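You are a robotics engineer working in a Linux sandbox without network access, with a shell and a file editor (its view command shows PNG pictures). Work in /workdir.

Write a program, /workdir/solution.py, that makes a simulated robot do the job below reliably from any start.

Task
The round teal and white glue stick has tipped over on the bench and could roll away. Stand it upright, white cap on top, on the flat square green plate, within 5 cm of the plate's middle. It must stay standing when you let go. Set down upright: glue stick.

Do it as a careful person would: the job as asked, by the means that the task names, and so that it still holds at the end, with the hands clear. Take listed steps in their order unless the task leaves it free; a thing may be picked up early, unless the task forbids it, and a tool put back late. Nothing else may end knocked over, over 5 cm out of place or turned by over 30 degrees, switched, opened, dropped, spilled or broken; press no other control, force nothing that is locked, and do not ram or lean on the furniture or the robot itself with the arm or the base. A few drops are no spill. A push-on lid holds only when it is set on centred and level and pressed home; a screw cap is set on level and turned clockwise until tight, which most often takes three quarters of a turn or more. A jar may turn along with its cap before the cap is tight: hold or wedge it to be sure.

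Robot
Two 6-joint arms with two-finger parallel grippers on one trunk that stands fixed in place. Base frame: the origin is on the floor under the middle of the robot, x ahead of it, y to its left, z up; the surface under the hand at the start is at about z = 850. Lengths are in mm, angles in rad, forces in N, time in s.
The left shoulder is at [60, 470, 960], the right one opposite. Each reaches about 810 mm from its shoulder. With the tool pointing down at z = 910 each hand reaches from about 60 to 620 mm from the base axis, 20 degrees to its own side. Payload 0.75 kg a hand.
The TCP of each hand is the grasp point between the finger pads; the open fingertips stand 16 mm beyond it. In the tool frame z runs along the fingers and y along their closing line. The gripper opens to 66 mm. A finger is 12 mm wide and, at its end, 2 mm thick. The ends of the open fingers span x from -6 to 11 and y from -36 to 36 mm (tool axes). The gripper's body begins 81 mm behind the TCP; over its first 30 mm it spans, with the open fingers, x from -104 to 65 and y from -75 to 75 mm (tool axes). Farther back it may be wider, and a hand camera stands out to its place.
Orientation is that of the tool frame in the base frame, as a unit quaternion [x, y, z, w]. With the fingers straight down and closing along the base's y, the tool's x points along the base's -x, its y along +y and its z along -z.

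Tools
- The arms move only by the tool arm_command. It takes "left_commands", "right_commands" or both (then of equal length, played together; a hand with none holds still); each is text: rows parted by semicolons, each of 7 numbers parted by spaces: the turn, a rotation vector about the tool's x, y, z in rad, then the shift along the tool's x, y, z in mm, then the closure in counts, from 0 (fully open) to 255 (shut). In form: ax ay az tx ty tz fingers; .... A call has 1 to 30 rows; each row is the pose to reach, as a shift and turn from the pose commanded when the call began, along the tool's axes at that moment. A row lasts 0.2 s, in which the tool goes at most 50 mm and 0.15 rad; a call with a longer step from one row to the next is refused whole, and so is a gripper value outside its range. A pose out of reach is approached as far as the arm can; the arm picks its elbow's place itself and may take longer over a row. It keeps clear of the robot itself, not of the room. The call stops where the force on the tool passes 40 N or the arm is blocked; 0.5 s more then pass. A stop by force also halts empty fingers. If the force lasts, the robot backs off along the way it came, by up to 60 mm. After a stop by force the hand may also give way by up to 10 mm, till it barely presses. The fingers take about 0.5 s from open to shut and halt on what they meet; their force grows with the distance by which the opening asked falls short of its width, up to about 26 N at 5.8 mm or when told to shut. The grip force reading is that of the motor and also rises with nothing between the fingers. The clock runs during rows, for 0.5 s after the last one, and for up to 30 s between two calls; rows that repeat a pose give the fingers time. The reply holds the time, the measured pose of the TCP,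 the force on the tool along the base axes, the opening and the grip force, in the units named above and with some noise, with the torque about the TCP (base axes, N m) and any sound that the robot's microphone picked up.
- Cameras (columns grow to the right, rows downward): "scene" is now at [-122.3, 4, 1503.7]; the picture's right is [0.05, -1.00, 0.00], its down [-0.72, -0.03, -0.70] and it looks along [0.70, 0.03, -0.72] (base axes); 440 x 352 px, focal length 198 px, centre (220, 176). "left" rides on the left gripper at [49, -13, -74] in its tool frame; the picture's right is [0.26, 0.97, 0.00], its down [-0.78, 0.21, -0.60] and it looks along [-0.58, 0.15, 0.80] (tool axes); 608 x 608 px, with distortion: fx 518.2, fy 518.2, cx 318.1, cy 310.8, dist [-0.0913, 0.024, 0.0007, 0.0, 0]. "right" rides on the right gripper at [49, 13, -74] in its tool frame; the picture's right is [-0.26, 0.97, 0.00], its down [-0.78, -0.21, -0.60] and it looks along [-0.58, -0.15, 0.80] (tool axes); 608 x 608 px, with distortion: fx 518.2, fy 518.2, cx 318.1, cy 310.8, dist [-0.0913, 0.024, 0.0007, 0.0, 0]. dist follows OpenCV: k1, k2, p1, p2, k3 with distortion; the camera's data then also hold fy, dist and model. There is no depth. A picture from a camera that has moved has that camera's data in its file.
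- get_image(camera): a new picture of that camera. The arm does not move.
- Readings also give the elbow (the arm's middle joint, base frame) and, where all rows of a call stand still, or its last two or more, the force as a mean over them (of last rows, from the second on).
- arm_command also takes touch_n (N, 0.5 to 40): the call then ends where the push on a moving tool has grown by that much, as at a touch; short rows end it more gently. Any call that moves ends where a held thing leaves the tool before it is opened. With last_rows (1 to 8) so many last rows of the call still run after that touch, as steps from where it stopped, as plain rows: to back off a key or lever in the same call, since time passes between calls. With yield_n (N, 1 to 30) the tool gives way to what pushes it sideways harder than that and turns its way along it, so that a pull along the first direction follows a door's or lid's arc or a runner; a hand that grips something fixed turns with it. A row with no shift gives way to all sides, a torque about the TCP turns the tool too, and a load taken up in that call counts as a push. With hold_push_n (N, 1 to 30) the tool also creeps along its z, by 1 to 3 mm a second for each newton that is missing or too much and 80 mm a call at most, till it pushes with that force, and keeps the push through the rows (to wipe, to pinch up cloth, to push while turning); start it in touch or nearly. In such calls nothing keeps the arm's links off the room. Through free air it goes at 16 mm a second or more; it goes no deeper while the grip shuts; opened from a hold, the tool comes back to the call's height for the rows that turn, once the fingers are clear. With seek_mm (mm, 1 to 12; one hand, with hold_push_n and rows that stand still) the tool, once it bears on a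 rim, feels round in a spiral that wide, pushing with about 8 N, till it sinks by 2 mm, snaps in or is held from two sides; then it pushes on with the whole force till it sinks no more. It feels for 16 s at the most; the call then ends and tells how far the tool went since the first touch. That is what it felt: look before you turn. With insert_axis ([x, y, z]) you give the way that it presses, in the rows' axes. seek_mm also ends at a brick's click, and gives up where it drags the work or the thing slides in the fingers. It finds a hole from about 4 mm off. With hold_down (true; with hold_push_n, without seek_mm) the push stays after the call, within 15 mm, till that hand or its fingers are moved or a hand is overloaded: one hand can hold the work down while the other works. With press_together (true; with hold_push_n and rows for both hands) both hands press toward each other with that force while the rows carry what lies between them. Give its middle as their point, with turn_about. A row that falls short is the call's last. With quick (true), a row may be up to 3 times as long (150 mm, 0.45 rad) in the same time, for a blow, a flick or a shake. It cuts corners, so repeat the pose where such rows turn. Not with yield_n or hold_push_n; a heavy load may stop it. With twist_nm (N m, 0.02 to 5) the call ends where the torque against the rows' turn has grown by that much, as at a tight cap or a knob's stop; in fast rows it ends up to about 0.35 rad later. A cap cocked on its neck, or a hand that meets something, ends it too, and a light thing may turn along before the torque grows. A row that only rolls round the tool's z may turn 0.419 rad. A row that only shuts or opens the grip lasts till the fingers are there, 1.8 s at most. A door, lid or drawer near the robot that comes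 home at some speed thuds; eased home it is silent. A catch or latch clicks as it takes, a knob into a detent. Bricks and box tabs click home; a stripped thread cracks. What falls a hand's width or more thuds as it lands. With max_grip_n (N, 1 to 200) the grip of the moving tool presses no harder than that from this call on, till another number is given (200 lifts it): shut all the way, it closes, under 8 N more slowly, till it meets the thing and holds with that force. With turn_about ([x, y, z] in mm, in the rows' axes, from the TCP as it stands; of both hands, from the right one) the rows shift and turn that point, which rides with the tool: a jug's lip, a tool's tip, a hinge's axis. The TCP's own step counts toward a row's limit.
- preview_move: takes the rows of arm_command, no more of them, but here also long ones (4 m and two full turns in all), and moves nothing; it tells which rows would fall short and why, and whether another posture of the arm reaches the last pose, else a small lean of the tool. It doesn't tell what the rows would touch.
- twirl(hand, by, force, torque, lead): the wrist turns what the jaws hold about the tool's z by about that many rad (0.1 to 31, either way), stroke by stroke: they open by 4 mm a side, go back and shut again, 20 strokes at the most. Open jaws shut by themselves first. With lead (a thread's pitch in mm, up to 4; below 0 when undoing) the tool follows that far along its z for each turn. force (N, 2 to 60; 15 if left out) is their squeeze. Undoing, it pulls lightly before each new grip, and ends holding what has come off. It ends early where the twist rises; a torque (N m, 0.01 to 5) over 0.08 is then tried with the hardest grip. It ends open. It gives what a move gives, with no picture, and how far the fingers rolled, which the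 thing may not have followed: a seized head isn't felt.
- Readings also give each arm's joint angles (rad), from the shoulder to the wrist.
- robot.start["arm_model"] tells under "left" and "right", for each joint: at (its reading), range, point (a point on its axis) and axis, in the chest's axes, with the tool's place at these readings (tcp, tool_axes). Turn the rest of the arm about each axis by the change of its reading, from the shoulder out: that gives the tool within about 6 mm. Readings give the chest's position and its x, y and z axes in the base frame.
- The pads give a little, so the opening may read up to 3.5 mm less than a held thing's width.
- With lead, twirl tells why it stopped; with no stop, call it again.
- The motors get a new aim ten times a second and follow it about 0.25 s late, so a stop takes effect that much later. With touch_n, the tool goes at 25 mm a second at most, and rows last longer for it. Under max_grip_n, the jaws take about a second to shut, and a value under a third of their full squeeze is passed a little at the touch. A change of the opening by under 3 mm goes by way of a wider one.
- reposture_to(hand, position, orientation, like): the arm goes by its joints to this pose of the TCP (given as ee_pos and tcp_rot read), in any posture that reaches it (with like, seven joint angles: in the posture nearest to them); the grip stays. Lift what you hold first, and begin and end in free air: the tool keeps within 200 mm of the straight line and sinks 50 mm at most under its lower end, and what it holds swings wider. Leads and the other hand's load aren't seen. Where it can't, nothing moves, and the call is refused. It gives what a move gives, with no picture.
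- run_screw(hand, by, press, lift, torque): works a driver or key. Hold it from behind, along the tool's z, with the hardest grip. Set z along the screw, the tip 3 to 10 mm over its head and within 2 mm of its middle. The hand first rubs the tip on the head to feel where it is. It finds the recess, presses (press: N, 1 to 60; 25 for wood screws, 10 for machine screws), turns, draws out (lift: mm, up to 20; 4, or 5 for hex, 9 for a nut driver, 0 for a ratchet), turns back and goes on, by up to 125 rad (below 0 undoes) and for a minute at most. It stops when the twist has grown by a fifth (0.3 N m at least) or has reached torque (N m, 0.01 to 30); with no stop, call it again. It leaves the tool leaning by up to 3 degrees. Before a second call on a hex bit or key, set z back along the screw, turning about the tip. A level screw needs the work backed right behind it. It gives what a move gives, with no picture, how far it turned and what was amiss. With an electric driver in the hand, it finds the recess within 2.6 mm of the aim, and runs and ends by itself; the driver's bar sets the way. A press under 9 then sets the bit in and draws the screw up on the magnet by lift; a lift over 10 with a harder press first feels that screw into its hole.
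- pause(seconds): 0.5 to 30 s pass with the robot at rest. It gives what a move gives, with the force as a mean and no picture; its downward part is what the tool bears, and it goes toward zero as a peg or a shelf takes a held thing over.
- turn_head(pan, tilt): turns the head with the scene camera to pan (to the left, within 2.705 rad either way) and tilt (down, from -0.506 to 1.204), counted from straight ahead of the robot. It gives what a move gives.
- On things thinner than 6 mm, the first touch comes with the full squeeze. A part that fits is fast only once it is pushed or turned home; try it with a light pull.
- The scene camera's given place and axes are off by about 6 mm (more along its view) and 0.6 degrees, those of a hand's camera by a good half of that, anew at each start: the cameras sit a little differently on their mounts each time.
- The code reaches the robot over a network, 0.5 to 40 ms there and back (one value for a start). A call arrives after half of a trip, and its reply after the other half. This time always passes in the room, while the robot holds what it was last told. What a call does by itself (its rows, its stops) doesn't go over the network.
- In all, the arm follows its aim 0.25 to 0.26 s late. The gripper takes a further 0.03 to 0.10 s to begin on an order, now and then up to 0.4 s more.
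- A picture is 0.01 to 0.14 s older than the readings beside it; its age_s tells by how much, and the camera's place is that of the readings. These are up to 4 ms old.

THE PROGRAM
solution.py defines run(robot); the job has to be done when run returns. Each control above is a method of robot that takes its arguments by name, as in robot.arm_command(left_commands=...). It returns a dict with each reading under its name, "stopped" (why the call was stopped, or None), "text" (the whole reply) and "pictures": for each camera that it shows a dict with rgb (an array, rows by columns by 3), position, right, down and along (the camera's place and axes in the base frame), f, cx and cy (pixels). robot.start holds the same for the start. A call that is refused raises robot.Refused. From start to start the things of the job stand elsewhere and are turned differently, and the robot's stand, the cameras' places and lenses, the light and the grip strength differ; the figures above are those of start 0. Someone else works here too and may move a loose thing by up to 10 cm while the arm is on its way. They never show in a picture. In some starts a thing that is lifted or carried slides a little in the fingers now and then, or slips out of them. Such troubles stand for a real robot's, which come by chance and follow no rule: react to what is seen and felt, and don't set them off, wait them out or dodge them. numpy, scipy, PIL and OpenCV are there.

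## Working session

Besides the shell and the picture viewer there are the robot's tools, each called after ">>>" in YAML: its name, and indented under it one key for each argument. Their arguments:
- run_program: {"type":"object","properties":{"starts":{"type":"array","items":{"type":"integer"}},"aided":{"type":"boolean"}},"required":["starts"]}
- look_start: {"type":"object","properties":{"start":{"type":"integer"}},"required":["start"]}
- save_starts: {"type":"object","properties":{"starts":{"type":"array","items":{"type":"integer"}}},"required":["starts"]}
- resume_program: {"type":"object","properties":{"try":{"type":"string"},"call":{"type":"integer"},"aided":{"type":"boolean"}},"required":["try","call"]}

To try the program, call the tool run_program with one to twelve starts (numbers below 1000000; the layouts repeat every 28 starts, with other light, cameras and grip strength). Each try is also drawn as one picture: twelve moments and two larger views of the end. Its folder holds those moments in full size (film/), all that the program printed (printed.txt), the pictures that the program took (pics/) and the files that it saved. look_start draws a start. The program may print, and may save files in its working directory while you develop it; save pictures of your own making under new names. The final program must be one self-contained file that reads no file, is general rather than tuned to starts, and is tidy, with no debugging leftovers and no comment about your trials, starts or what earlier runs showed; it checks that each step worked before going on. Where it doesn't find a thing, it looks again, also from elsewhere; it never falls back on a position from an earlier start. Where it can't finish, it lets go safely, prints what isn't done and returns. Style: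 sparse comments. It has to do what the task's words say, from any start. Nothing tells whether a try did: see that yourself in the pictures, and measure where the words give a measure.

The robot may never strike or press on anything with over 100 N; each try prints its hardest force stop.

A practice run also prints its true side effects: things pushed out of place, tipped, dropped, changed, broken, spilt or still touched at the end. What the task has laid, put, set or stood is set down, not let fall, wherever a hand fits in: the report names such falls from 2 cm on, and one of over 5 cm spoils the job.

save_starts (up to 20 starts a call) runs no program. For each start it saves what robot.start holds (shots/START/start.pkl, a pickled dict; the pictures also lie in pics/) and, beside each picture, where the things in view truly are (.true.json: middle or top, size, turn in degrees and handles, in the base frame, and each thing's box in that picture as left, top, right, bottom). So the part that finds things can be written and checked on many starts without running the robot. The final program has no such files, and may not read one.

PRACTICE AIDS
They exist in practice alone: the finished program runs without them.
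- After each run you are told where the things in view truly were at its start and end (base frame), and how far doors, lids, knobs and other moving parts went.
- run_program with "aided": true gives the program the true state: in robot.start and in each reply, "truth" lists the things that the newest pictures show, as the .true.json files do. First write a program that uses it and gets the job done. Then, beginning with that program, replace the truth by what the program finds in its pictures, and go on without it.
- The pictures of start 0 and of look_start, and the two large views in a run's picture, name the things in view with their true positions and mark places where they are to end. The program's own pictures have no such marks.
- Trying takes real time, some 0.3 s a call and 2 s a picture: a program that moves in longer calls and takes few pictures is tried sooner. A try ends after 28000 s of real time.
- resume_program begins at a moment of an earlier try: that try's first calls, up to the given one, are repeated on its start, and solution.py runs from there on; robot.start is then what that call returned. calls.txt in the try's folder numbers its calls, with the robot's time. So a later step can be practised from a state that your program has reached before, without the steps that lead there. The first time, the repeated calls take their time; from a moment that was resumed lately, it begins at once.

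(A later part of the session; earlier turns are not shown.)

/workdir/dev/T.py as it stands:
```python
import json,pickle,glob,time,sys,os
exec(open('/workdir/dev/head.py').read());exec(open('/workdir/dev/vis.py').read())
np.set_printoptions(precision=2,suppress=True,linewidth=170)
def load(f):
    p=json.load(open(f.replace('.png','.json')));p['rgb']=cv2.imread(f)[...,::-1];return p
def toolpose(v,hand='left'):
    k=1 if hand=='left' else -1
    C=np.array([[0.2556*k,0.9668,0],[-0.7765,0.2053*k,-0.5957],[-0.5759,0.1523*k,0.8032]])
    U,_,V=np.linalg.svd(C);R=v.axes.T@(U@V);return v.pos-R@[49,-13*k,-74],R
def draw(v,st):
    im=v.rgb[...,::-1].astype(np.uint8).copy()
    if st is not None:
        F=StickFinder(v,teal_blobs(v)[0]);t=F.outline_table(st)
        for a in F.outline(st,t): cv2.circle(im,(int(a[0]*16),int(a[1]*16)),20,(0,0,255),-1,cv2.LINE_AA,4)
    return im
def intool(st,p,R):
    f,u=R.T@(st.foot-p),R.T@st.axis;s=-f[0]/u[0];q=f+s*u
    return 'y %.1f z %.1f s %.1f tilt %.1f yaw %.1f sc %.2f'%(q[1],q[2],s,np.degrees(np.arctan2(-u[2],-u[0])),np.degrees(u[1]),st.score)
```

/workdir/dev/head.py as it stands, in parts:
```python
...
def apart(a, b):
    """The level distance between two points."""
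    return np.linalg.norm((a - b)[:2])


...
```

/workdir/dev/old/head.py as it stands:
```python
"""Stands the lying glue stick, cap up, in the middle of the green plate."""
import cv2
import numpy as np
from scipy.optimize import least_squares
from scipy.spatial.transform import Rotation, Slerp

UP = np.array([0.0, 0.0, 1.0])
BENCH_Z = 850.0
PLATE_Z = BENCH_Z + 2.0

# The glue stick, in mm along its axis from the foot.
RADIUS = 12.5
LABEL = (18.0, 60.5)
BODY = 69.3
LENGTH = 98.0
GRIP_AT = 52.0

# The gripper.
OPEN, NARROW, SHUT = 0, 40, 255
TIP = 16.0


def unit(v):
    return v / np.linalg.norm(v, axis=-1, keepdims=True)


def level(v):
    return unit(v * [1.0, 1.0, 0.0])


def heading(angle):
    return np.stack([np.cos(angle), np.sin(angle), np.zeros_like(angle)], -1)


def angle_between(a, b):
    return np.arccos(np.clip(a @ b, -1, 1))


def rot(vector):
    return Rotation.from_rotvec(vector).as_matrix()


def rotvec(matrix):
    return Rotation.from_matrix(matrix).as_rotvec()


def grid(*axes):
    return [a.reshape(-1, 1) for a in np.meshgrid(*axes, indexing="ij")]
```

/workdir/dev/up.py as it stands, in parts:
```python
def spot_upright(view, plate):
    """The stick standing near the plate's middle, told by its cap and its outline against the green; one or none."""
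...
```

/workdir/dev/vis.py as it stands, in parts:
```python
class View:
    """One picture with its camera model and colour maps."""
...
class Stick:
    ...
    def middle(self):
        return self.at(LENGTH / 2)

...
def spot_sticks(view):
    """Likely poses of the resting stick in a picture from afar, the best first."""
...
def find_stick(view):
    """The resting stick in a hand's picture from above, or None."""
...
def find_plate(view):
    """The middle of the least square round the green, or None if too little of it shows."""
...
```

>>> run_program:
  starts: [166,167,168,169,170,171,172,173,174,175,176,177]

```text
start 166: the program ran to its end; ended at 72 s after 66 calls; force stops 0; side effects: none; picture: runs/048_start166/film.png
truly, at the start (base frame, mm): glue stick middle [474.0, 270.0, 863.0], turned 33.0 degrees; smooth build plate middle [375.0, -182.0, 851.0], turned 5.0 degrees; funnel middle [327.0, 188.0, 912.0], turned -89.0 degrees; glue stick cap middle [454.0, 301.0, 863.0], turned 33.0 degrees; cured resin cover middle [580.0, 170.0, 858.0], turned -101.0 degrees
truly, at the end (base frame, mm): glue stick middle [360.0, -185.0, 898.0], turned -57.0 degrees; smooth build plate middle [375.0, -182.0, 851.0], turned 5.0 degrees; glue stick cap middle [360.0, -185.0, 935.0], turned -57.0 degrees; funnel middle [327.0, 188.0, 912.0], turned -89.0 degrees; resin gear middle [595.0, 520.0, 867.0], turned -90.0 degrees; resin bracket middle [595.0, 340.0, 870.0], turned -114.0 degrees; steel drip tray middle [635.0, 430.0, 860.0], turned -90.0 degrees; microfibre cloth middle [652.0, -482.0, 853.0], its own corners [[532.0, -359.0, 853.0], [527.0, -593.0, 854.0], [764.0, -600.0, 853.0], [769.0, -366.0, 853.0]],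 100% lying open; resin knob middle [675.0, 430.0, 871.0], turned -78.0 degrees; worn build platform middle [620.0, -730.0, 895.0], turned -90.0 degrees
truly, parts that move: top drawer unit drawer slides from 0 (shut) to 375 (open) mm: 0 at the start, 0 to 0 on the way, 0 at the end; second drawer unit drawer slides from 0 (shut) to 375 (open) mm: 0 at the start, 0 to 0 on the way, 0 at the end
Done: the glue stick stands in the middle of the green plate.

start 167: the program ran to its end; ended at 257 s after 227 calls; force stops 0; side effects: none; picture: runs/048_start167/film.png
truly, at the start (base frame, mm): glue stick middle [524.0, 320.0, 863.0], turned 33.0 degrees; smooth build plate middle [435.0, -101.0, 851.0], turned 102.0 degrees; funnel middle [377.0, 238.0, 912.0], turned -89.0 degrees; glue stick cap middle [504.0, 351.0, 863.0], turned 33.0 degrees; cured resin cover middle [630.0, 220.0, 858.0], turned -101.0 degrees; resin bracket middle [645.0, 390.0, 870.0], turned -114.0 degrees
truly, at the end (base frame, mm): glue stick middle [447.0, -107.0, 898.0], turned -149.0 degrees; smooth build plate middle [435.0, -101.0, 851.0], turned 102.0 degrees; funnel middle [377.0, 238.0, 912.0], turned -89.0 degrees; resin gear middle [645.0, 570.0, 867.0], turned -90.0 degrees; resin bracket middle [645.0, 390.0, 870.0], turned -114.0 degrees; glue stick cap middle [447.0, -107.0, 935.0], turned -147.0 degrees; steel drip tray middle [685.0, 480.0, 860.0], turned -90.0 degrees; microfibre cloth middle [702.0, -432.0, 853.0], its own corners [[582.0, -309.0, 853.0], [577.0, -543.0, 854.0], [814.0, -550.0, 853.0], [819.0, -316.0, 853.0]], 100% lying open
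truly, parts that move: top drawer unit drawer slides from 0 (shut) to 375 (open) mm: 0 at the start, 0 to 0 on the way, 0 at the end; second drawer unit drawer slides from 0 (shut) to 375 (open) mm: 0 at the start, 0 to 0 on the way, 0 at the end
Setback: the left arm's move ended early (stopped in row 11 (left hand): the held thing left the tool; the commanded pose is now the measured one)
Setback: the left arm's move ended early (stopped in row 4 (left hand): the held thing left the tool; the commanded pose is now the measured one)
Setback: the glue stick slid toward the fingertips
Done: the glue stick stands in the middle of the green plate.

start 168: the program ran to its end; ended at 68 s after 63 calls; force stops 0; side effects: none; picture: runs/048_start168/film.png
truly, at the start (base frame, mm): glue stick middle [474.0, 320.0, 863.0], turned 33.0 degrees; smooth build plate middle [435.0, -125.0, 851.0], turned -97.0 degrees; funnel middle [327.0, 238.0, 912.0], turned -89.0 degrees; glue stick cap middle [454.0, 351.0, 863.0], turned 33.0 degrees; cured resin cover middle [580.0, 220.0, 858.0], turned -101.0 degrees; resin bracket middle [595.0, 390.0, 870.0], turned -114.0 degrees
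truly, at the end (base frame, mm): glue stick middle [416.0, -113.0, 898.0], turned -53.0 degrees; smooth build plate middle [435.0, -125.0, 851.0], turned -97.0 degrees; funnel middle [327.0, 238.0, 912.0], turned -89.0 degrees; resin bracket middle [595.0, 390.0, 870.0], turned -114.0 degrees; resin gear middle [595.0, 570.0, 867.0], turned -90.0 degrees; steel drip tray middle [635.0, 480.0, 860.0], turned -90.0 degrees; glue stick cap middle [416.0, -113.0, 935.0], turned -53.0 degrees; microfibre cloth middle [652.0, -432.0, 853.0], its own corners [[532.0, -309.0, 853.0], [527.0, -543.0, 854.0], [764.0, -550.0, 853.0], [769.0, -316.0, 853.0]], 100% lying open; worn build platform middle [620.0, -680.0, 895.0], turned -90.0 degrees; resin knob middle [675.0, 480.0, 871.0], turned -78.0 degrees; cured resin cover middle [580.0, 220.0, 858.0], turned -101.0 degrees
truly, parts that move: top drawer unit drawer slides from 0 (shut) to 375 (open) mm: 0 at the start, 0 to 0 on the way, 0 at the end; second drawer unit drawer slides from 0 (shut) to 375 (open) mm: 0 at the start, 0 to 0 on the way, 0 at the end
Done: the glue stick stands in the middle of the green plate.

start 169: the program ran to its end; ended at 72 s after 69 calls; force stops 0; side effects: none; picture: runs/048_start169/film.png
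truly, at the start (base frame, mm): glue stick middle [424.0, 320.0, 863.0], turned 33.0 degrees; smooth build plate middle [371.0, -92.0, 851.0], turned 93.0 degrees; funnel middle [277.0, 238.0, 912.0], turned -89.0 degrees; glue stick cap middle [404.0, 351.0, 863.0], turned 33.0 degrees; cured resin cover middle [530.0, 220.0, 858.0], turned -101.0 degrees; resin bracket middle [545.0, 390.0, 870.0], turned -114.0 degrees; steel drip tray middle [585.0, 480.0, 860.0], turned -90.0 degrees; sponge middle [670.0, -20.0, 866.0]; scrap tub middle [650.0, -180.0, 880.0], turned -90.0 degrees
truly, at the end (base frame, mm): glue stick middle [376.0, -87.0, 898.0], turned -53.0 degrees; smooth build plate middle [371.0, -92.0, 851.0], turned 93.0 degrees; funnel middle [277.0, 238.0, 912.0], turned -89.0 degrees; resin bracket middle [545.0, 390.0, 870.0], turned -114.0 degrees; resin gear middle [545.0, 570.0, 867.0], turned -90.0 degrees; steel drip tray middle [585.0, 480.0, 860.0], turned -90.0 degrees; microfibre cloth middle [602.0, -432.0, 853.0], its own corners [[482.0, -309.0, 853.0], [477.0, -543.0, 854.0], [714.0, -550.0, 853.0], [719.0, -316.0, 853.0]], 100% lying open; resin knob middle [625.0, 480.0, 871.0], turned -78.0 degrees; worn build platform middle [570.0, -680.0, 895.0], turned -90.0 degrees; cured resin cover middle [530.0, 220.0, 858.0], turned -101.0 degrees; glue stick cap middle [376.0, -87.0, 935.0], turned -53.0 degrees
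truly, parts that move: top drawer unit drawer slides from 0 (shut) to 375 (open) mm: 0 at the start, 0 to 0 on the way, 0 at the end
Done: the glue stick stands in the middle of the green plate.

start 170: the program ran to its end; ended at 77 s after 71 calls; force stops 0; side effects: none; picture: runs/048_start170/film.png
truly, at the start (base frame, mm): glue stick middle [474.0, 220.0, 863.0], turned 33.0 degrees; smooth build plate middle [411.0, -223.0, 851.0], turned 90.0 degrees; funnel middle [327.0, 138.0, 912.0], turned -89.0 degrees; glue stick cap middle [454.0, 251.0, 863.0], turned 33.0 degrees; cured resin cover middle [580.0, 120.0, 858.0], turned -101.0 degrees
truly, at the end (base frame, mm): glue stick middle [403.0, -223.0, 898.0], turned -66.0 degrees; smooth build plate middle [411.0, -223.0, 851.0], turned 90.0 degrees; glue stick cap middle [403.0, -223.0, 935.0], turned -66.0 degrees; resin gear middle [595.0, 470.0, 867.0], turned -90.0 degrees; funnel middle [327.0, 138.0, 912.0], turned -89.0 degrees; steel drip tray middle [635.0, 380.0, 860.0], turned -90.0 degrees; resin bracket middle [595.0, 290.0, 870.0], turned -114.0 degrees; microfibre cloth middle [652.0, -532.0, 853.0], its own corners [[532.0, -409.0, 853.0], [527.0, -643.0, 854.0], [764.0, -650.0, 853.0], [769.0, -416.0, 853.0]], 100% lying open; resin knob middle [675.0, 380.0, 871.0], turned -78.0 degrees
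truly, parts that move: top drawer unit drawer slides from 0 (shut) to 375 (open) mm: 0 at the start, 0 to 0 on the way, 0 at the end; second drawer unit drawer slides from 0 (shut) to 375 (open) mm: 0 at the start, 0 to 0 on the way, 0 at the end
Done: the glue stick stands in the middle of the green plate.

start 171: the program ran to its end; ended at 75 s after 74 calls; force stops 0; side effects: none; picture: runs/048_start171/film.png
truly, at the start (base frame, mm): glue stick middle [524.0, 320.0, 863.0], turned 33.0 degrees; smooth build plate middle [486.0, -91.0, 851.0], turned -76.0 degrees; funnel middle [377.0, 238.0, 912.0], turned -89.0 degrees; glue stick cap middle [504.0, 351.0, 863.0], turned 33.0 degrees; cured resin cover middle [630.0, 220.0, 858.0], turned -101.0 degrees
truly, at the end (base frame, mm): glue stick middle [476.0, -103.0, 898.0], turned -46.0 degrees; smooth build plate middle [486.0, -91.0, 851.0], turned -76.0 degrees; funnel middle [377.0, 238.0, 912.0], turned -89.0 degrees; resin bracket middle [645.0, 390.0, 870.0], turned -114.0 degrees; resin gear middle [645.0, 570.0, 867.0], turned -90.0 degrees; steel drip tray middle [685.0, 480.0, 860.0], turned -90.0 degrees; glue stick cap middle [476.0, -103.0, 935.0], turned -46.0 degrees; microfibre cloth middle [702.0, -432.0, 853.0], its own corners [[582.0, -309.0, 853.0], [577.0, -543.0, 854.0], [814.0, -550.0, 853.0], [819.0, -316.0, 853.0]], 100% lying open
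truly, parts that move: top drawer unit drawer slides from 0 (shut) to 375 (open) mm: 0 at the start, 0 to 0 on the way, 0 at the end; second drawer unit drawer slides from 0 (shut) to 375 (open) mm: 0 at the start, 0 to 0 on the way, 0 at the end
Done: the glue stick stands in the middle of the green plate.

start 172: the program ran to its end; ended at 69 s after 60 calls; force stops 0; side effects: none; picture: runs/048_start172/film.png
truly, at the start (base frame, mm): glue stick middle [474.0, 270.0, 863.0], turned 33.0 degrees; smooth build plate middle [442.0, -91.0, 851.0], turned 94.0 degrees; funnel middle [327.0, 188.0, 912.0], turned -89.0 degrees; glue stick cap middle [454.0, 301.0, 863.0], turned 33.0 degrees; cured resin cover middle [580.0, 170.0, 858.0], turned -101.0 degrees; resin bracket middle [595.0, 340.0, 870.0], turned -114.0 degrees
truly, at the end (base frame, mm): glue stick middle [435.0, -96.0, 898.0], turned -48.0 degrees; smooth build plate middle [442.0, -91.0, 851.0], turned 94.0 degrees; funnel middle [327.0, 188.0, 912.0], turned -89.0 degrees; resin gear middle [595.0, 520.0, 867.0], turned -90.0 degrees; resin bracket middle [595.0, 340.0, 870.0], turned -114.0 degrees; steel drip tray middle [635.0, 430.0, 860.0], turned -90.0 degrees; microfibre cloth middle [652.0, -482.0, 853.0], its own corners [[532.0, -359.0, 853.0], [527.0, -593.0, 854.0], [764.0, -600.0, 853.0], [769.0, -366.0, 853.0]], 100% lying open; resin knob middle [675.0, 430.0, 871.0], turned -78.0 degrees; glue stick cap middle [435.0, -96.0, 935.0], turned -48.0 degrees; worn build platform middle [620.0, -730.0, 895.0], turned -90.0 degrees
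truly, parts that move: top drawer unit drawer slides from 0 (shut) to 375 (open) mm: 0 at the start, 0 to 0 on the way, 0 at the end; second drawer unit drawer slides from 0 (shut) to 375 (open) mm: 0 at the start, 0 to 0 on the way, 0 at the end
Done: the glue stick stands in the middle of the green plate.

start 173: the program ran to its end; ended at 71 s after 66 calls; force stops 0; side effects: none; picture: runs/048_start173/film.png
truly, at the start (base frame, mm): glue stick middle [424.0, 220.0, 863.0], turned 33.0 degrees; smooth build plate middle [391.0, -240.0, 851.0], turned -2.0 degrees; funnel middle [277.0, 138.0, 912.0], turned -89.0 degrees; glue stick cap middle [404.0, 251.0, 863.0], turned 33.0 degrees; cured resin cover middle [530.0, 120.0, 858.0], turned -101.0 degrees; resin bracket middle [545.0, 290.0, 870.0], turned -114.0 degrees; scrap tub middle [650.0, -280.0, 880.0], turned -90.0 degrees
truly, at the end (base frame, mm): glue stick middle [402.0, -217.0, 898.0], turned -63.0 degrees; smooth build plate middle [390.0, -238.0, 851.0], turned -2.0 degrees; glue stick cap middle [402.0, -217.0, 935.0], turned -63.0 degrees; resin gear middle [545.0, 470.0, 867.0], turned -90.0 degrees; steel drip tray middle [585.0, 380.0, 860.0], turned -90.0 degrees; microfibre cloth middle [602.0, -532.0, 853.0], its own corners [[482.0, -409.0, 853.0], [477.0, -643.0, 854.0], [714.0, -650.0, 853.0], [719.0, -416.0, 853.0]], 100% lying open; resin bracket middle [545.0, 290.0, 870.0], turned -114.0 degrees; resin knob middle [625.0, 380.0, 871.0], turned -78.0 degrees; funnel middle [277.0, 138.0, 912.0], turned -89.0 degrees; blow gun middle [670.0, 655.0, 863.0], turned -90.0 degrees; blow gun trigger middle [651.0, 634.0, 862.0], turned to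 -0.0 degrees (shut 0.0, open 12.0); scrap tub middle [650.0, -280.0, 880.0], turned -90.0 degrees; worn build platform middle [570.0, -780.0, 895.0], turned -90.0 degrees
truly, parts that move: blow gun trigger turns from 0 (shut) to 12 (open) degrees: -0 at the start, -0 to -0 on the way, -0 at the end; top drawer unit drawer slides from 0 (shut) to 375 (open) mm: 0 at the start, 0 to 0 on the way, 0 at the end
Done: the glue stick stands in the middle of the green plate.

start 174: the program ran to its end; ended at 74 s after 70 calls; force stops 0; side effects: none; picture: runs/048_start174/film.png
truly, at the start (base frame, mm): glue stick middle [445.0, 250.0, 863.0], turned -154.0 degrees; smooth build plate middle [363.0, -157.0, 851.0], turned 178.0 degrees; funnel middle [327.0, 188.0, 912.0], turned -89.0 degrees; glue stick cap middle [430.0, 283.0, 863.0], turned -154.0 degrees; cured resin cover middle [580.0, 170.0, 858.0], turned -101.0 degrees; resin bracket middle [595.0, 340.0, 870.0], turned -114.0 degrees
truly, at the end (base frame, mm): glue stick middle [364.0, -169.0, 898.0], turned 101.0 degrees; smooth build plate middle [363.0, -157.0, 851.0], turned 178.0 degrees; glue stick cap middle [364.0, -169.0, 935.0], turned 101.0 degrees; funnel middle [327.0, 188.0, 912.0], turned -89.0 degrees; resin gear middle [595.0, 520.0, 867.0], turned -90.0 degrees; resin bracket middle [595.0, 340.0, 870.0], turned -114.0 degrees; steel drip tray middle [635.0, 430.0, 860.0], turned -90.0 degrees; microfibre cloth middle [652.0, -482.0, 853.0], its own corners [[532.0, -359.0, 853.0], [527.0, -593.0, 854.0], [764.0, -600.0, 853.0], [769.0, -366.0, 853.0]], 100% lying open; resin knob middle [675.0, 430.0, 871.0], turned -78.0 degrees; worn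 build platform middle [620.0, -730.0, 895.0], turned -90.0 degrees
truly, parts that move: top drawer unit drawer slides from 0 (shut) to 375 (open) mm: 0 at the start, 0 to 0 on the way, 0 at the end; second drawer unit drawer slides from 0 (shut) to 375 (open) mm: 0 at the start, 0 to 0 on the way, 0 at the end
Done: the glue stick stands in the middle of the green plate.

start 175: the program ran to its end; ended at 68 s after 65 calls; force stops 0; side effects: none; picture: runs/048_start175/film.png
truly, at the start (base frame, mm): glue stick middle [474.0, 270.0, 863.0], turned 33.0 degrees; smooth build plate middle [391.0, -130.0, 851.0], turned 2.0 degrees; funnel middle [327.0, 188.0, 912.0], turned -89.0 degrees; glue stick cap middle [454.0, 301.0, 863.0], turned 33.0 degrees; cured resin cover middle [580.0, 170.0, 858.0], turned -101.0 degrees; resin bracket middle [595.0, 340.0, 870.0], turned -114.0 degrees
truly, at the end (base frame, mm): glue stick middle [371.0, -127.0, 898.0], turned -55.0 degrees; smooth build plate middle [391.0, -130.0, 851.0], turned 2.0 degrees; funnel middle [327.0, 188.0, 912.0], turned -89.0 degrees; resin gear middle [595.0, 520.0, 867.0], turned -90.0 degrees; glue stick cap middle [371.0, -127.0, 935.0], turned -55.0 degrees; resin bracket middle [595.0, 340.0, 870.0], turned -114.0 degrees; steel drip tray middle [635.0, 430.0, 860.0], turned -90.0 degrees; microfibre cloth middle [652.0, -482.0, 853.0], its own corners [[532.0, -359.0, 853.0], [527.0, -593.0, 854.0], [764.0, -600.0, 853.0], [769.0, -366.0, 853.0]], 100% lying open; resin knob middle [675.0, 430.0, 871.0], turned -78.0 degrees; worn build platform middle [620.0, -730.0, 895.0], turned -90.0 degrees
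truly, parts that move: top drawer unit drawer slides from 0 (shut) to 375 (open) mm: 0 at the start, 0 to 0 on the way, 0 at the end; second drawer unit drawer slides from 0 (shut) to 375 (open) mm: 0 at the start, 0 to 0 on the way, 0 at the end
Done: the glue stick stands in the middle of the green plate.

start 176: the program ran to its end; ended at 69 s after 64 calls; force stops 0; side effects: none; picture: runs/048_start176/film.png
truly, at the start (base frame, mm): glue stick middle [474.0, 270.0, 863.0], turned 33.0 degrees; smooth build plate middle [439.0, -184.0, 851.0], turned 5.0 degrees; funnel middle [327.0, 188.0, 912.0], turned -89.0 degrees; glue stick cap middle [454.0, 301.0, 863.0], turned 33.0 degrees; cured resin cover middle [580.0, 170.0, 858.0], turned -101.0 degrees; resin bracket middle [595.0, 340.0, 870.0], turned -114.0 degrees
truly, at the end (base frame, mm): glue stick middle [434.0, -183.0, 898.0], turned -52.0 degrees; smooth build plate middle [439.0, -184.0, 851.0], turned 5.0 degrees; funnel middle [327.0, 188.0, 912.0], turned -89.0 degrees; glue stick cap middle [434.0, -183.0, 935.0], turned -52.0 degrees; resin gear middle [595.0, 520.0, 867.0], turned -90.0 degrees; resin bracket middle [595.0, 340.0, 870.0], turned -114.0 degrees; steel drip tray middle [635.0, 430.0, 860.0], turned -90.0 degrees; microfibre cloth middle [652.0, -482.0, 853.0], its own corners [[532.0, -359.0, 853.0], [527.0, -593.0, 854.0], [764.0, -600.0, 853.0], [769.0, -366.0, 853.0]], 100% lying open; resin knob middle [675.0, 430.0, 871.0], turned -78.0 degrees; worn build platform middle [620.0, -730.0, 895.0], turned -90.0 degrees
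truly, parts that move: top drawer unit drawer slides from 0 (shut) to 375 (open) mm: 0 at the start, 0 to 0 on the way, 0 at the end; second drawer unit drawer slides from 0 (shut) to 375 (open) mm: 0 at the start, 0 to 0 on the way, 0 at the end
Done: the glue stick stands in the middle of the green plate.

start 177: the program ran to its end; ended at 77 s after 74 calls; force stops 0; side effects: none; picture: runs/048_start177/film.png
truly, at the start (base frame, mm): glue stick middle [474.0, 270.0, 863.0], turned 33.0 degrees; smooth build plate middle [462.0, -92.0, 851.0], turned 95.0 degrees; funnel middle [327.0, 188.0, 912.0], turned -89.0 degrees; glue stick cap middle [454.0, 301.0, 863.0], turned 33.0 degrees; cured resin cover middle [580.0, 170.0, 858.0], turned -101.0 degrees; resin bracket middle [595.0, 340.0, 870.0], turned -114.0 degrees
truly, at the end (base frame, mm): glue stick middle [459.0, -113.0, 898.0], turned -48.0 degrees; smooth build plate middle [462.0, -92.0, 851.0], turned 95.0 degrees; funnel middle [327.0, 188.0, 912.0], turned -89.0 degrees; resin gear middle [595.0, 520.0, 867.0], turned -90.0 degrees; resin bracket middle [595.0, 340.0, 870.0], turned -114.0 degrees; steel drip tray middle [635.0, 430.0, 860.0], turned -90.0 degrees; microfibre cloth middle [652.0, -482.0, 853.0], its own corners [[532.0, -359.0, 853.0], [527.0, -593.0, 854.0], [764.0, -600.0, 853.0], [769.0, -366.0, 853.0]], 100% lying open; glue stick cap middle [459.0, -113.0, 935.0], turned -48.0 degrees; resin knob middle [675.0, 430.0, 871.0], turned -78.0 degrees; worn build platform middle [620.0, -730.0, 895.0], turned -90.0 degrees
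truly, parts that move: top drawer unit drawer slides from 0 (shut) to 375 (open) mm: 0 at the start, 0 to 0 on the way, 0 at the end; second drawer unit drawer slides from 0 (shut) to 375 (open) mm: 0 at the start, 0 to 0 on the way, 0 at the end
Done: the glue stick stands in the middle of the green plate.
```

View /workdir/runs/048_start167/film.png

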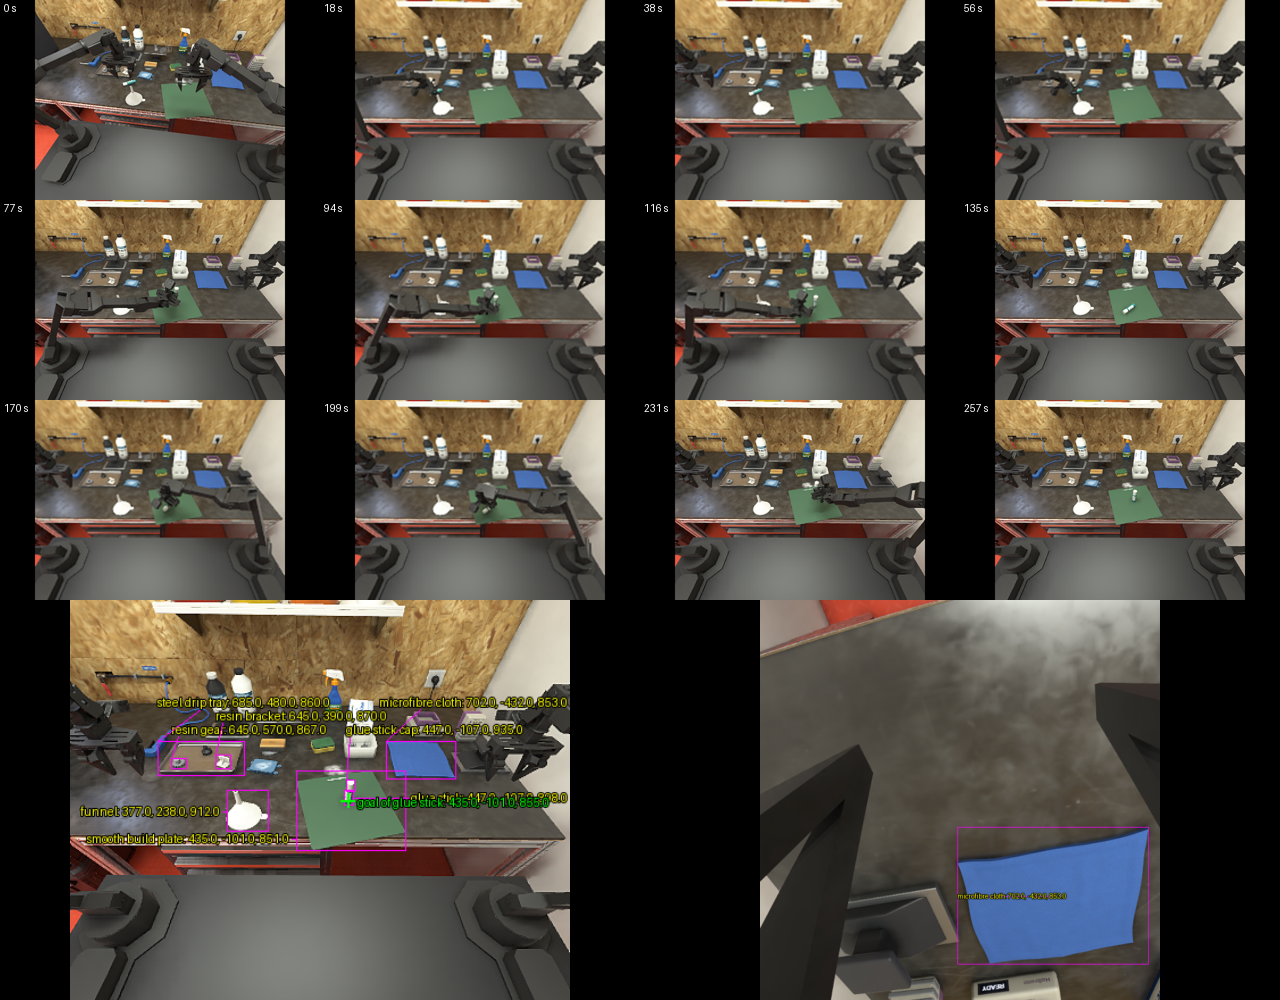

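```bash
cd /workdir/runs; ls 048_start167 048_start173; cat 048_start167/printed.txt; cut -c1-170 048_start167/calls.txt | head -150
```

```text
048_start167:
calls.txt
film
film.png
pics
printed.txt
solution.py

048_start173:
calls.txt
film
film.png
pics
printed.txt
solution.py
Setback: the left arm's move ended early (stopped in row 11 (left hand): the held thing left the tool; the commanded pose is now the measured one)
Setback: the left arm's move ended early (stopped in row 4 (left hand): the held thing left the tool; the commanded pose is now the measured one)
Setback: the glue stick slid toward the fingertips
Done: the glue stick stands in the middle of the green plate.
1 2.0 s arm_command
2 4.9 s arm_command
3 6.0 s turn_head
4 6.0 s get_image
5 10.3 s arm_command
6 10.3 s get_image
7 12.7 s arm_command
8 12.7 s get_image
9 14.7 s arm_command
10 14.7 s get_image
11 15.9 s arm_command
12 16.6 s arm_command
13 17.4 s arm_command
14 18.1 s arm_command
15 18.8 s arm_command
16 19.5 s arm_command
17 20.2 s arm_command
18 21.5 s arm_command
19 22.3 s arm_command
20 23.0 s arm_command
21 23.7 s arm_command
22 24.4 s arm_command
23 24.4 s get_image
24 26.5 s arm_command
25 29.4 s arm_command
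26 31.3 s arm_command
27 33.0 s arm_command
28 37.7 s arm_command
29 38.7 s turn_head
30 38.8 s get_image
31 43.0 s arm_command
32 43.0 s get_image
33 45.5 s arm_command
34 45.5 s get_image
35 47.6 s arm_command
36 47.6 s get_image
37 49.1 s arm_command
38 49.8 s arm_command
39 50.5 s arm_command
40 51.2 s arm_command
41 52.0 s arm_command
42 52.7 s arm_command
43 53.4 s arm_command
44 54.7 s arm_command
45 55.4 s arm_command
46 56.1 s arm_command
47 56.9 s arm_command
48 57.6 s arm_command
49 57.6 s get_image
50 59.9 s arm_command
51 62.6 s arm_command
52 62.6 s get_image
53 64.8 s arm_command
54 64.8 s get_image
55 66.7 s arm_command
56 66.8 s get_image
57 68.7 s arm_command
58 68.7 s get_image
59 70.6 s arm_command
60 70.6 s get_image
61 72.7 s arm_command
62 72.7 s get_image
63 74.7 s arm_command
64 74.7 s get_image
65 76.5 s arm_command
66 76.5 s get_image
67 77.3 s get_image
68 78.5 s arm_command
69 78.5 s get_image
70 80.5 s arm_command
71 81.2 s arm_command
72 81.9 s arm_command
73 82.6 s arm_command
74 83.5 s arm_command
75 84.2 s arm_command
76 84.9 s arm_command
77 85.6 s arm_command
78 86.3 s arm_command
79 87.0 s arm_command
80 87.8 s arm_command
81 88.5 s arm_command
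82 89.2 s arm_command
83 89.9 s arm_command
84 90.6 s arm_command
85 91.3 s arm_command
86 93.9 s arm_command
87 95.8 s arm_command
88 95.8 s get_image
89 100.8 s arm_command
90 101.8 s turn_head
91 101.8 s get_image
92 104.7 s arm_command
93 104.7 s get_image
94 108.5 s arm_command
95 112.8 s arm_command
96 112.8 s get_image
97 116.0 s arm_command
98 116.0 s get_image
99 118.0 s arm_command
100 118.0 s get_image
101 120.0 s arm_command
102 120.0 s get_image
103 122.1 s arm_command
104 124.8 s arm_command
105 124.8 s get_image
106 127.6 s arm_command
107 129.5 s arm_command
108 133.8 s arm_command
109 134.8 s turn_head
110 134.8 s get_image
111 140.0 s arm_command
112 140.0 s get_image
113 142.9 s arm_command
114 142.9 s get_image
115 145.2 s arm_command
116 145.2 s get_image
117 146.5 s arm_command
118 147.2 s arm_command
119 147.9 s arm_command
120 148.6 s arm_command
121 149.4 s arm_command
122 150.1 s arm_command
123 150.8 s arm_command
124 151.5 s arm_command
125 152.2 s arm_command
126 152.9 s arm_command
127 153.7 s arm_command
128 154.4 s arm_command
129 155.7 s arm_command
130 155.7 s get_image
131 158.4 s arm_command
132 161.1 s arm_command
133 161.1 s get_image
134 163.3 s arm_command
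135 163.3 s get_image
136 165.2 s arm_command
137 165.9 s arm_command
138 165.9 s get_image
139 167.7 s arm_command
140 168.5 s arm_command
141 169.2 s arm_command
142 169.9 s arm_command
143 170.7 s arm_command
144 171.4 s arm_command
145 172.1 s arm_command
146 172.8 s arm_command
147 173.5 s arm_command
148 174.2 s arm_command
149 175.0 s arm_command
150 175.7 s arm_command
```

```bash
cd /workdir/runs/048_start167; ls pics | tr '\n' ' '; ls film; ls /workdir/dev
```

```text
000_left.json 000_left.png 000_right.json 000_right.png 000_scene.json 000_scene.png 005_scene.json 005_scene.png 007_left.json 007_left.png 010_left.json 010_left.png 012_left.json 012_left.png 027_left.json 027_left.png 036_scene.json 036_scene.png 038_left.json 038_left.png 041_left.json 041_left.png 043_left.json 043_left.png 058_left.json 058_left.png 062_left.json 062_left.png 064_left.json 064_left.png 066_left.json 066_left.png 069_left.json 069_left.png 071_left.json 071_left.png 073_left.json 073_left.png 076_left.json 076_left.png 078_left.json 078_left.png 079_scene.json 079_scene.png 081_left.json 081_left.png 103_left.json 103_left.png 107_scene.json 107_scene.png 109_right.json 109_right.png 113_left.json 113_left.png 116_left.json 116_left.png 118_left.json 118_left.png 120_left.json 120_left.png 124_left.json 124_left.png 130_scene.json 130_scene.png 132_right.json 132_right.png 135_right.json 135_right.png 137_right.json 137_right.png 152_right.json 152_right.png 156_right.json 156_right.png 158_right.json 158_right.png 161_right.json 161_right.png 186_scene.json 186_scene.png 188_right.json 188_right.png 190_right.json 190_right.png 193_right.json 193_right.png 210_right.json 210_right.png 213_right.json 213_right.png 215_right.json 215_right.png 217_right.json 217_right.png 220_right.json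 220_right.png 222_right.json 222_right.png 224_right.json 224_right.png 226_right.json 226_right.png 228_right.json 228_right.png 229_scene.json 229_scene.png 231_right.json 231_right.png 254_right.json 254_right.png 258_scene.json 258_scene.png 00_0s.png
01_18s.png
02_38s.png
03_56s.png
04_77s.png
05_94s.png
06_116s.png
07_135s.png
08_170s.png
09_199s.png
10_231s.png
11_257s.png
T.py
arm.py
build.sh
col.py
dbg.py
exp1.py
exp2.py
exp3.py
exp4.py
exp5.py
exp6.py
exp8.py
exp9.py
final.sh
head.py
held.pkl
held_base.pkl
held_w45.pkl
job.py
lib0.py
m.png
mkexp10.py
mkexp11.py
mkexp12.py
mkexp7.py
mkheld.py
model.py
mont.py
old
t1.py
t10.py
t11.py
t12.py
t13.py
t14.py
t15.py
t16.py
t17.py
t18.py
t19.py
t2.py
t20.py
t21.py
t22.py
t23.py
t24.py
t25.py
t26.py
t3.py
t4.py
t5.py
t6.py
t7.py
t8.py
t9.py
try1.py
try2.py
up.pkl
up.py
vis.py
vis0.py
```

```bash
cd /workdir/runs/048_start167/pics; python3 - <<'P'
import cv2,numpy as np
names=['081_left','103_left','107_scene','109_right','113_left','116_left','118_left','120_left','124_left','130_scene','079_scene','078_left']
t=[]
for n in names:
    im=cv2.imread(n+'.png')
    if 'scene' in n: im=im[100:260,170:330]
    im=cv2.resize(im,(400,400),interpolation=cv2.INTER_CUBIC)
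    cv2.putText(im,n,(5,20),0,0.7,(0,255,255),2)
    t.append(im)
cv2.imwrite('/workdir/dev/m.png',np.vstack([np.hstack(t[i:i+4]) for i in (0,4,8)]))
P
cat /workdir/dev/t26.py | head -40
```

```text
from T import *
from multiprocessing import Pool
def one(f):
    T={o['name']:o for o in json.load(open(f.replace('.png','.true.json')))['things']}
    v=View(load(f));s=f.split('/')[2]
    sc=View(load(f.replace('left','scene')));m=sc.rgb.mean((0,1))
    info=(s,float(m[0]/m[2]),float(m.mean()),float(cv2.Laplacian(sc.rgb[...,1],cv2.CV_32F).std()))
    if 'glue stick' not in T or 'glue stick cap' not in T: return info+(None,)
    c,cap=np.array(T['glue stick']['centre']),np.array(T['glue stick cap']['centre']);ax=unit(cap-c)
    st=find_stick(v)
    b=T['glue stick']['box'];whole=min(b)>3 and max(b)<604
    tl=float(np.percentile(v.tealness,99.99))
    return info+((whole,None,None,0,tl) if st is None else (whole,round(apart(st.middle,c)),round(float(st.axis@ax),2),round(float(st.score),2),tl),)
if __name__=='__main__':
    with Pool(2) as P: R=P.map(one,sorted(glob.glob('../shots/2???/pics/000_left.png')))
    L=[r for r in R if r[4]];print(len(L),'scores',np.percentile([r[4][3] for r in L],[0,5,25,50]),'teal',np.percentile([r[4][4] for r in L],[0,5,50,100]))
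    print('weak',[(r[0],r[4][:4]) for r in L if r[4][3]<0.8 or r[4][2]<0.95])
    for k,n in ((1,'cool..warm'),(2,'dark..bright'),(3,'soft..sharp')):
        o=sorted(R,key=lambda r:r[k]);print(n,[(r[0],round(r[k],2)) for r in o[:3]+o[-3:]])
    print('least teal',[(r[0],round(r[4][4],2)) for r in sorted(L,key=lambda r:r[4][4])[:4]])
```

View /workdir/dev/m.png

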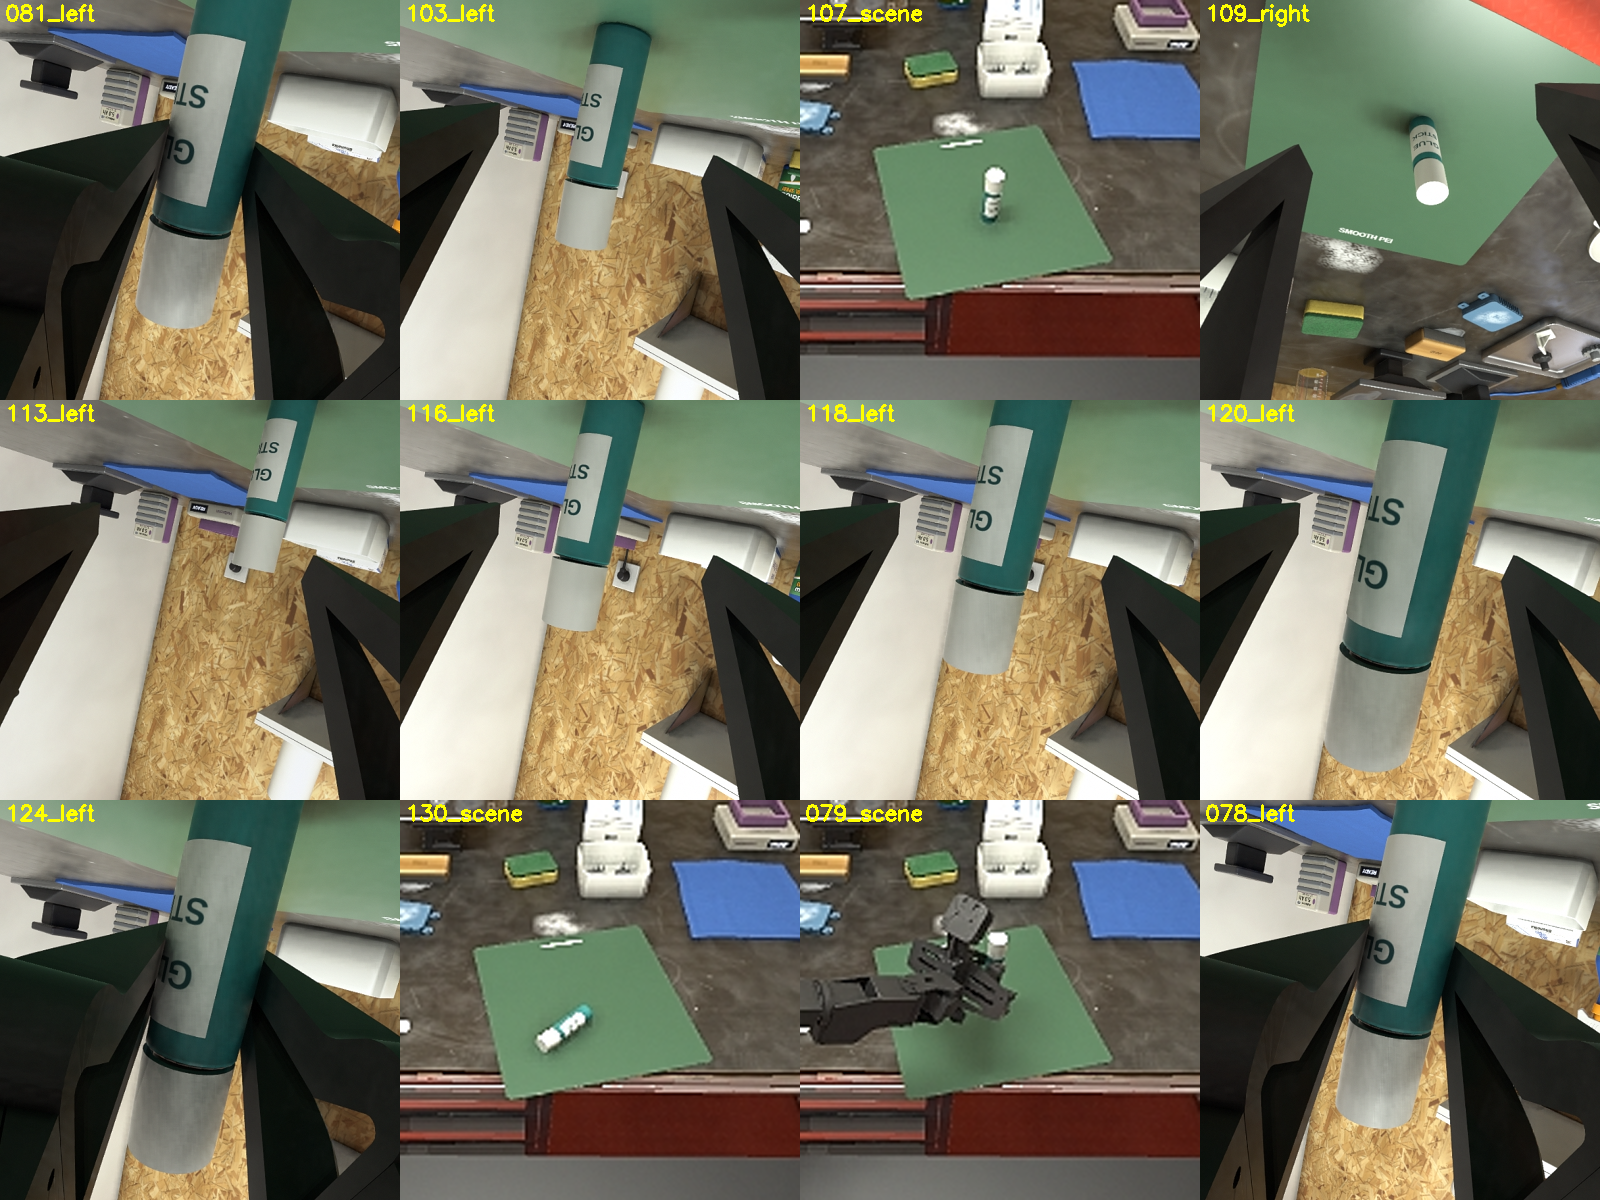

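```bash
cd /workdir/dev; cat T.py; cat > t27.py <<'P'
from T import *
d='../runs/048_start167/pics/'
for n in ('107_scene','258_scene'):
    v=View(load(d+n+'.png'))
    pl=find_plate(v);print(n,'plate',pl)
    u=spot_upright(v,pl);print('upright',None if u is None else (u.foot,u.score,apart(u.foot,pl)))
    for g in spot_sticks(v)[:5]: print('   ',g.foot.round(),g.axis.round(2),round(g.score,2),round(apart(g.foot,pl)))
v=View(load(d+'109_right.png'));s=find_stick(v);print(s.foot,s.axis,s.score, find_plate(v))
P
python3 t27.py; cat up.py | head -60
```

```text
import json,pickle,glob,time,sys,os
exec(open('/workdir/dev/head.py').read());exec(open('/workdir/dev/vis.py').read())
np.set_printoptions(precision=2,suppress=True,linewidth=170)
def load(f):
    p=json.load(open(f.replace('.png','.json')));p['rgb']=cv2.imread(f)[...,::-1];return p
def toolpose(v,hand='left'):
    k=1 if hand=='left' else -1
    C=np.array([[0.2556*k,0.9668,0],[-0.7765,0.2053*k,-0.5957],[-0.5759,0.1523*k,0.8032]])
    U,_,V=np.linalg.svd(C);R=v.axes.T@(U@V);return v.pos-R@[49,-13*k,-74],R
def draw(v,st):
    im=v.rgb[...,::-1].astype(np.uint8).copy()
    if st is not None:
        F=StickFinder(v,teal_blobs(v)[0]);t=F.outline_table(st)
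        for a in F.outline(st,t): cv2.circle(im,(int(a[0]*16),int(a[1]*16)),20,(0,0,255),-1,cv2.LINE_AA,4)
    return im
def intool(st,p,R):
    f,u=R.T@(st.foot-p),R.T@st.axis;s=-f[0]/u[0];q=f+s*u
    return 'y %.1f z %.1f s %.1f tilt %.1f yaw %.1f sc %.2f'%(q[1],q[2],s,np.degrees(np.arctan2(-u[2],-u[0])),np.degrees(u[1]),st.score)
107_scene plate [425.67 -91.36 852.  ]
upright (array([385.67, -97.36, 852.  ]), np.float32(0.80908257), np.float64(40.44749683231337))
    [592. 235. 862.] [-0.13 -0.99  0.  ] 0.77 367
    [648. 260. 862.] [-0.97  0.26  0.  ] 0.76 416
    [599. 196. 852.] [0. 0. 1.] 0.75 336
    [598. 257. 852.] [0. 0. 1.] 0.73 389
    [ 387. -101.  852.] [0. 0. 1.] 0.68 40
258_scene plate [426.1  -91.13 852.  ]
upright (array([438.1 , -95.13, 852.  ]), np.float32(0.87028223), np.float64(12.649110640673518))
    [436. -96. 852.] [0. 0. 1.] 0.81 11
    [648. 261. 862.] [-0.97  0.26  0.  ] 0.77 416
    [598. 259. 852.] [0. 0. 1.] 0.73 390
    [437. -94. 852.] [0. 0. 1.] 0.72 11
    [415. -88. 862.] [ 0.97 -0.26  0.  ] 0.71 12
[ 393.93 -107.83  859.05] [-0.03 -0.01  1.  ] 0.8446347874779705 [438.37 -95.39 852.  ]
def spot_upright(view, plate):
    """The stick standing near the plate's middle, told by its cap and its outline against the green; one or none."""
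    x, y = grid(*[np.arange(-60, 61, 2.0)] * 2)
    feet = plate + np.column_stack([x, y, 0 * x])
    green = np.median(view.sample(view.smooth, view.project(feet)), 0)
    odd = np.clip(np.linalg.norm(view.smooth / green - 1, axis=2) / 0.3 - 0.7, 0, 1).astype(np.float32)
    bright = np.clip((view.smooth.min(2) / green[1] - 1) / 0.2, 0, 1).astype(np.float32)
    out = level(plate - view.pos)
    side, clear = np.cross(UP, out), RADIUS + 2 / view.scale(plate)
    body = [s * UP - 0.8 * RADIUS * out + k * side for s in np.arange(6, CAP_AT, 8) for k in (-6, 6)]
    cap = [LENGTH * UP + 7 * heading(angle) for angle in np.arange(6.0)] + [84 * UP - RADIUS * out]
    flanks = [s * UP + k * clear * side for s in np.linspace(0, LENGTH, 8) for k in (-1, 1)]
    ends = [LENGTH * UP + clear * out, -clear * out]
    scores = np.min([view.sample(image, view.project(feet[:, None] + np.array(points))).mean(1)
                     for image, points in ((odd, body), (bright, cap), (1 - odd, flanks), (1 - odd, ends))], 0)
    k = np.argmax(scores)
    return [Stick(feet[k], UP, scores[k])]
```

```bash
cd /workdir/dev; cat > t28.py <<'P'
from T import *
d='../runs/048_start167/pics/'
for sc,hs in (('005_scene',('007_left','010_left')),('036_scene',('038_left','041_left'))):
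    v=View(load(d+sc+'.png'))
    pl=find_plate(v);print(sc,'plate',pl)
    for g in spot_sticks(v)[:6]: print('   ',g.middle.round(),g.axis.round(2),round(g.score,2))
    for h in hs:
        s=find_stick(View(load(d+h+'.png')));print(h,s.middle,s.axis,s.score)
print(find_plate(View(load(d+'079_scene.png'))))
for h in ('081_left','103_left','120_left'):
    v=View(load(d+h+'.png'));print(h,toolpose(v)[0])
P
python3 t28.py
```

```text
005_scene plate [425.43 -91.07 852.  ]
    [518. 331. 862.] [-0.5   0.87  0.  ] 0.9
    [520. 329. 862.] [-0.5   0.87  0.  ] 0.9
    [518. 329. 862.] [-0.5   0.87  0.  ] 0.89
    [586. 188. 862.] [-0.13 -0.99  0.  ] 0.75
    [595. 205. 901.] [0. 0. 1.] 0.71
    [632. 266. 862.] [ 0.97 -0.26  0.  ] 0.67
007_left [513.11 319.39 853.74] [-0.55  0.84  0.02] 0.9213749597494582
010_left [520.22 321.77 853.68] [-0.55  0.83  0.02] 0.9404779118753113
036_scene plate [425.64 -91.23 852.  ]
    [519. 331. 862.] [-0.5   0.87  0.  ] 0.89
    [520. 329. 862.] [-0.5   0.87  0.  ] 0.89
    [519. 329. 862.] [-0.5   0.87  0.  ] 0.88
    [585. 188. 862.] [-0.13 -0.99  0.  ] 0.76
    [587. 265. 862.] [-0.99 -0.13  0.  ] 0.75
    [599. 199. 901.] [0. 0. 1.] 0.74
038_left [513.53 319.8  854.37] [-0.56  0.83  0.03] 0.9116323537024777
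041_left [520.79 322.65 853.54] [-0.56  0.83  0.04] 0.9315380204940615
[422.17 -91.92 852.  ]
081_left [419.91 -87.37 949.24]
103_left [372.95 -51.41 912.75]
120_left [428.14 -96.6  901.95]
```

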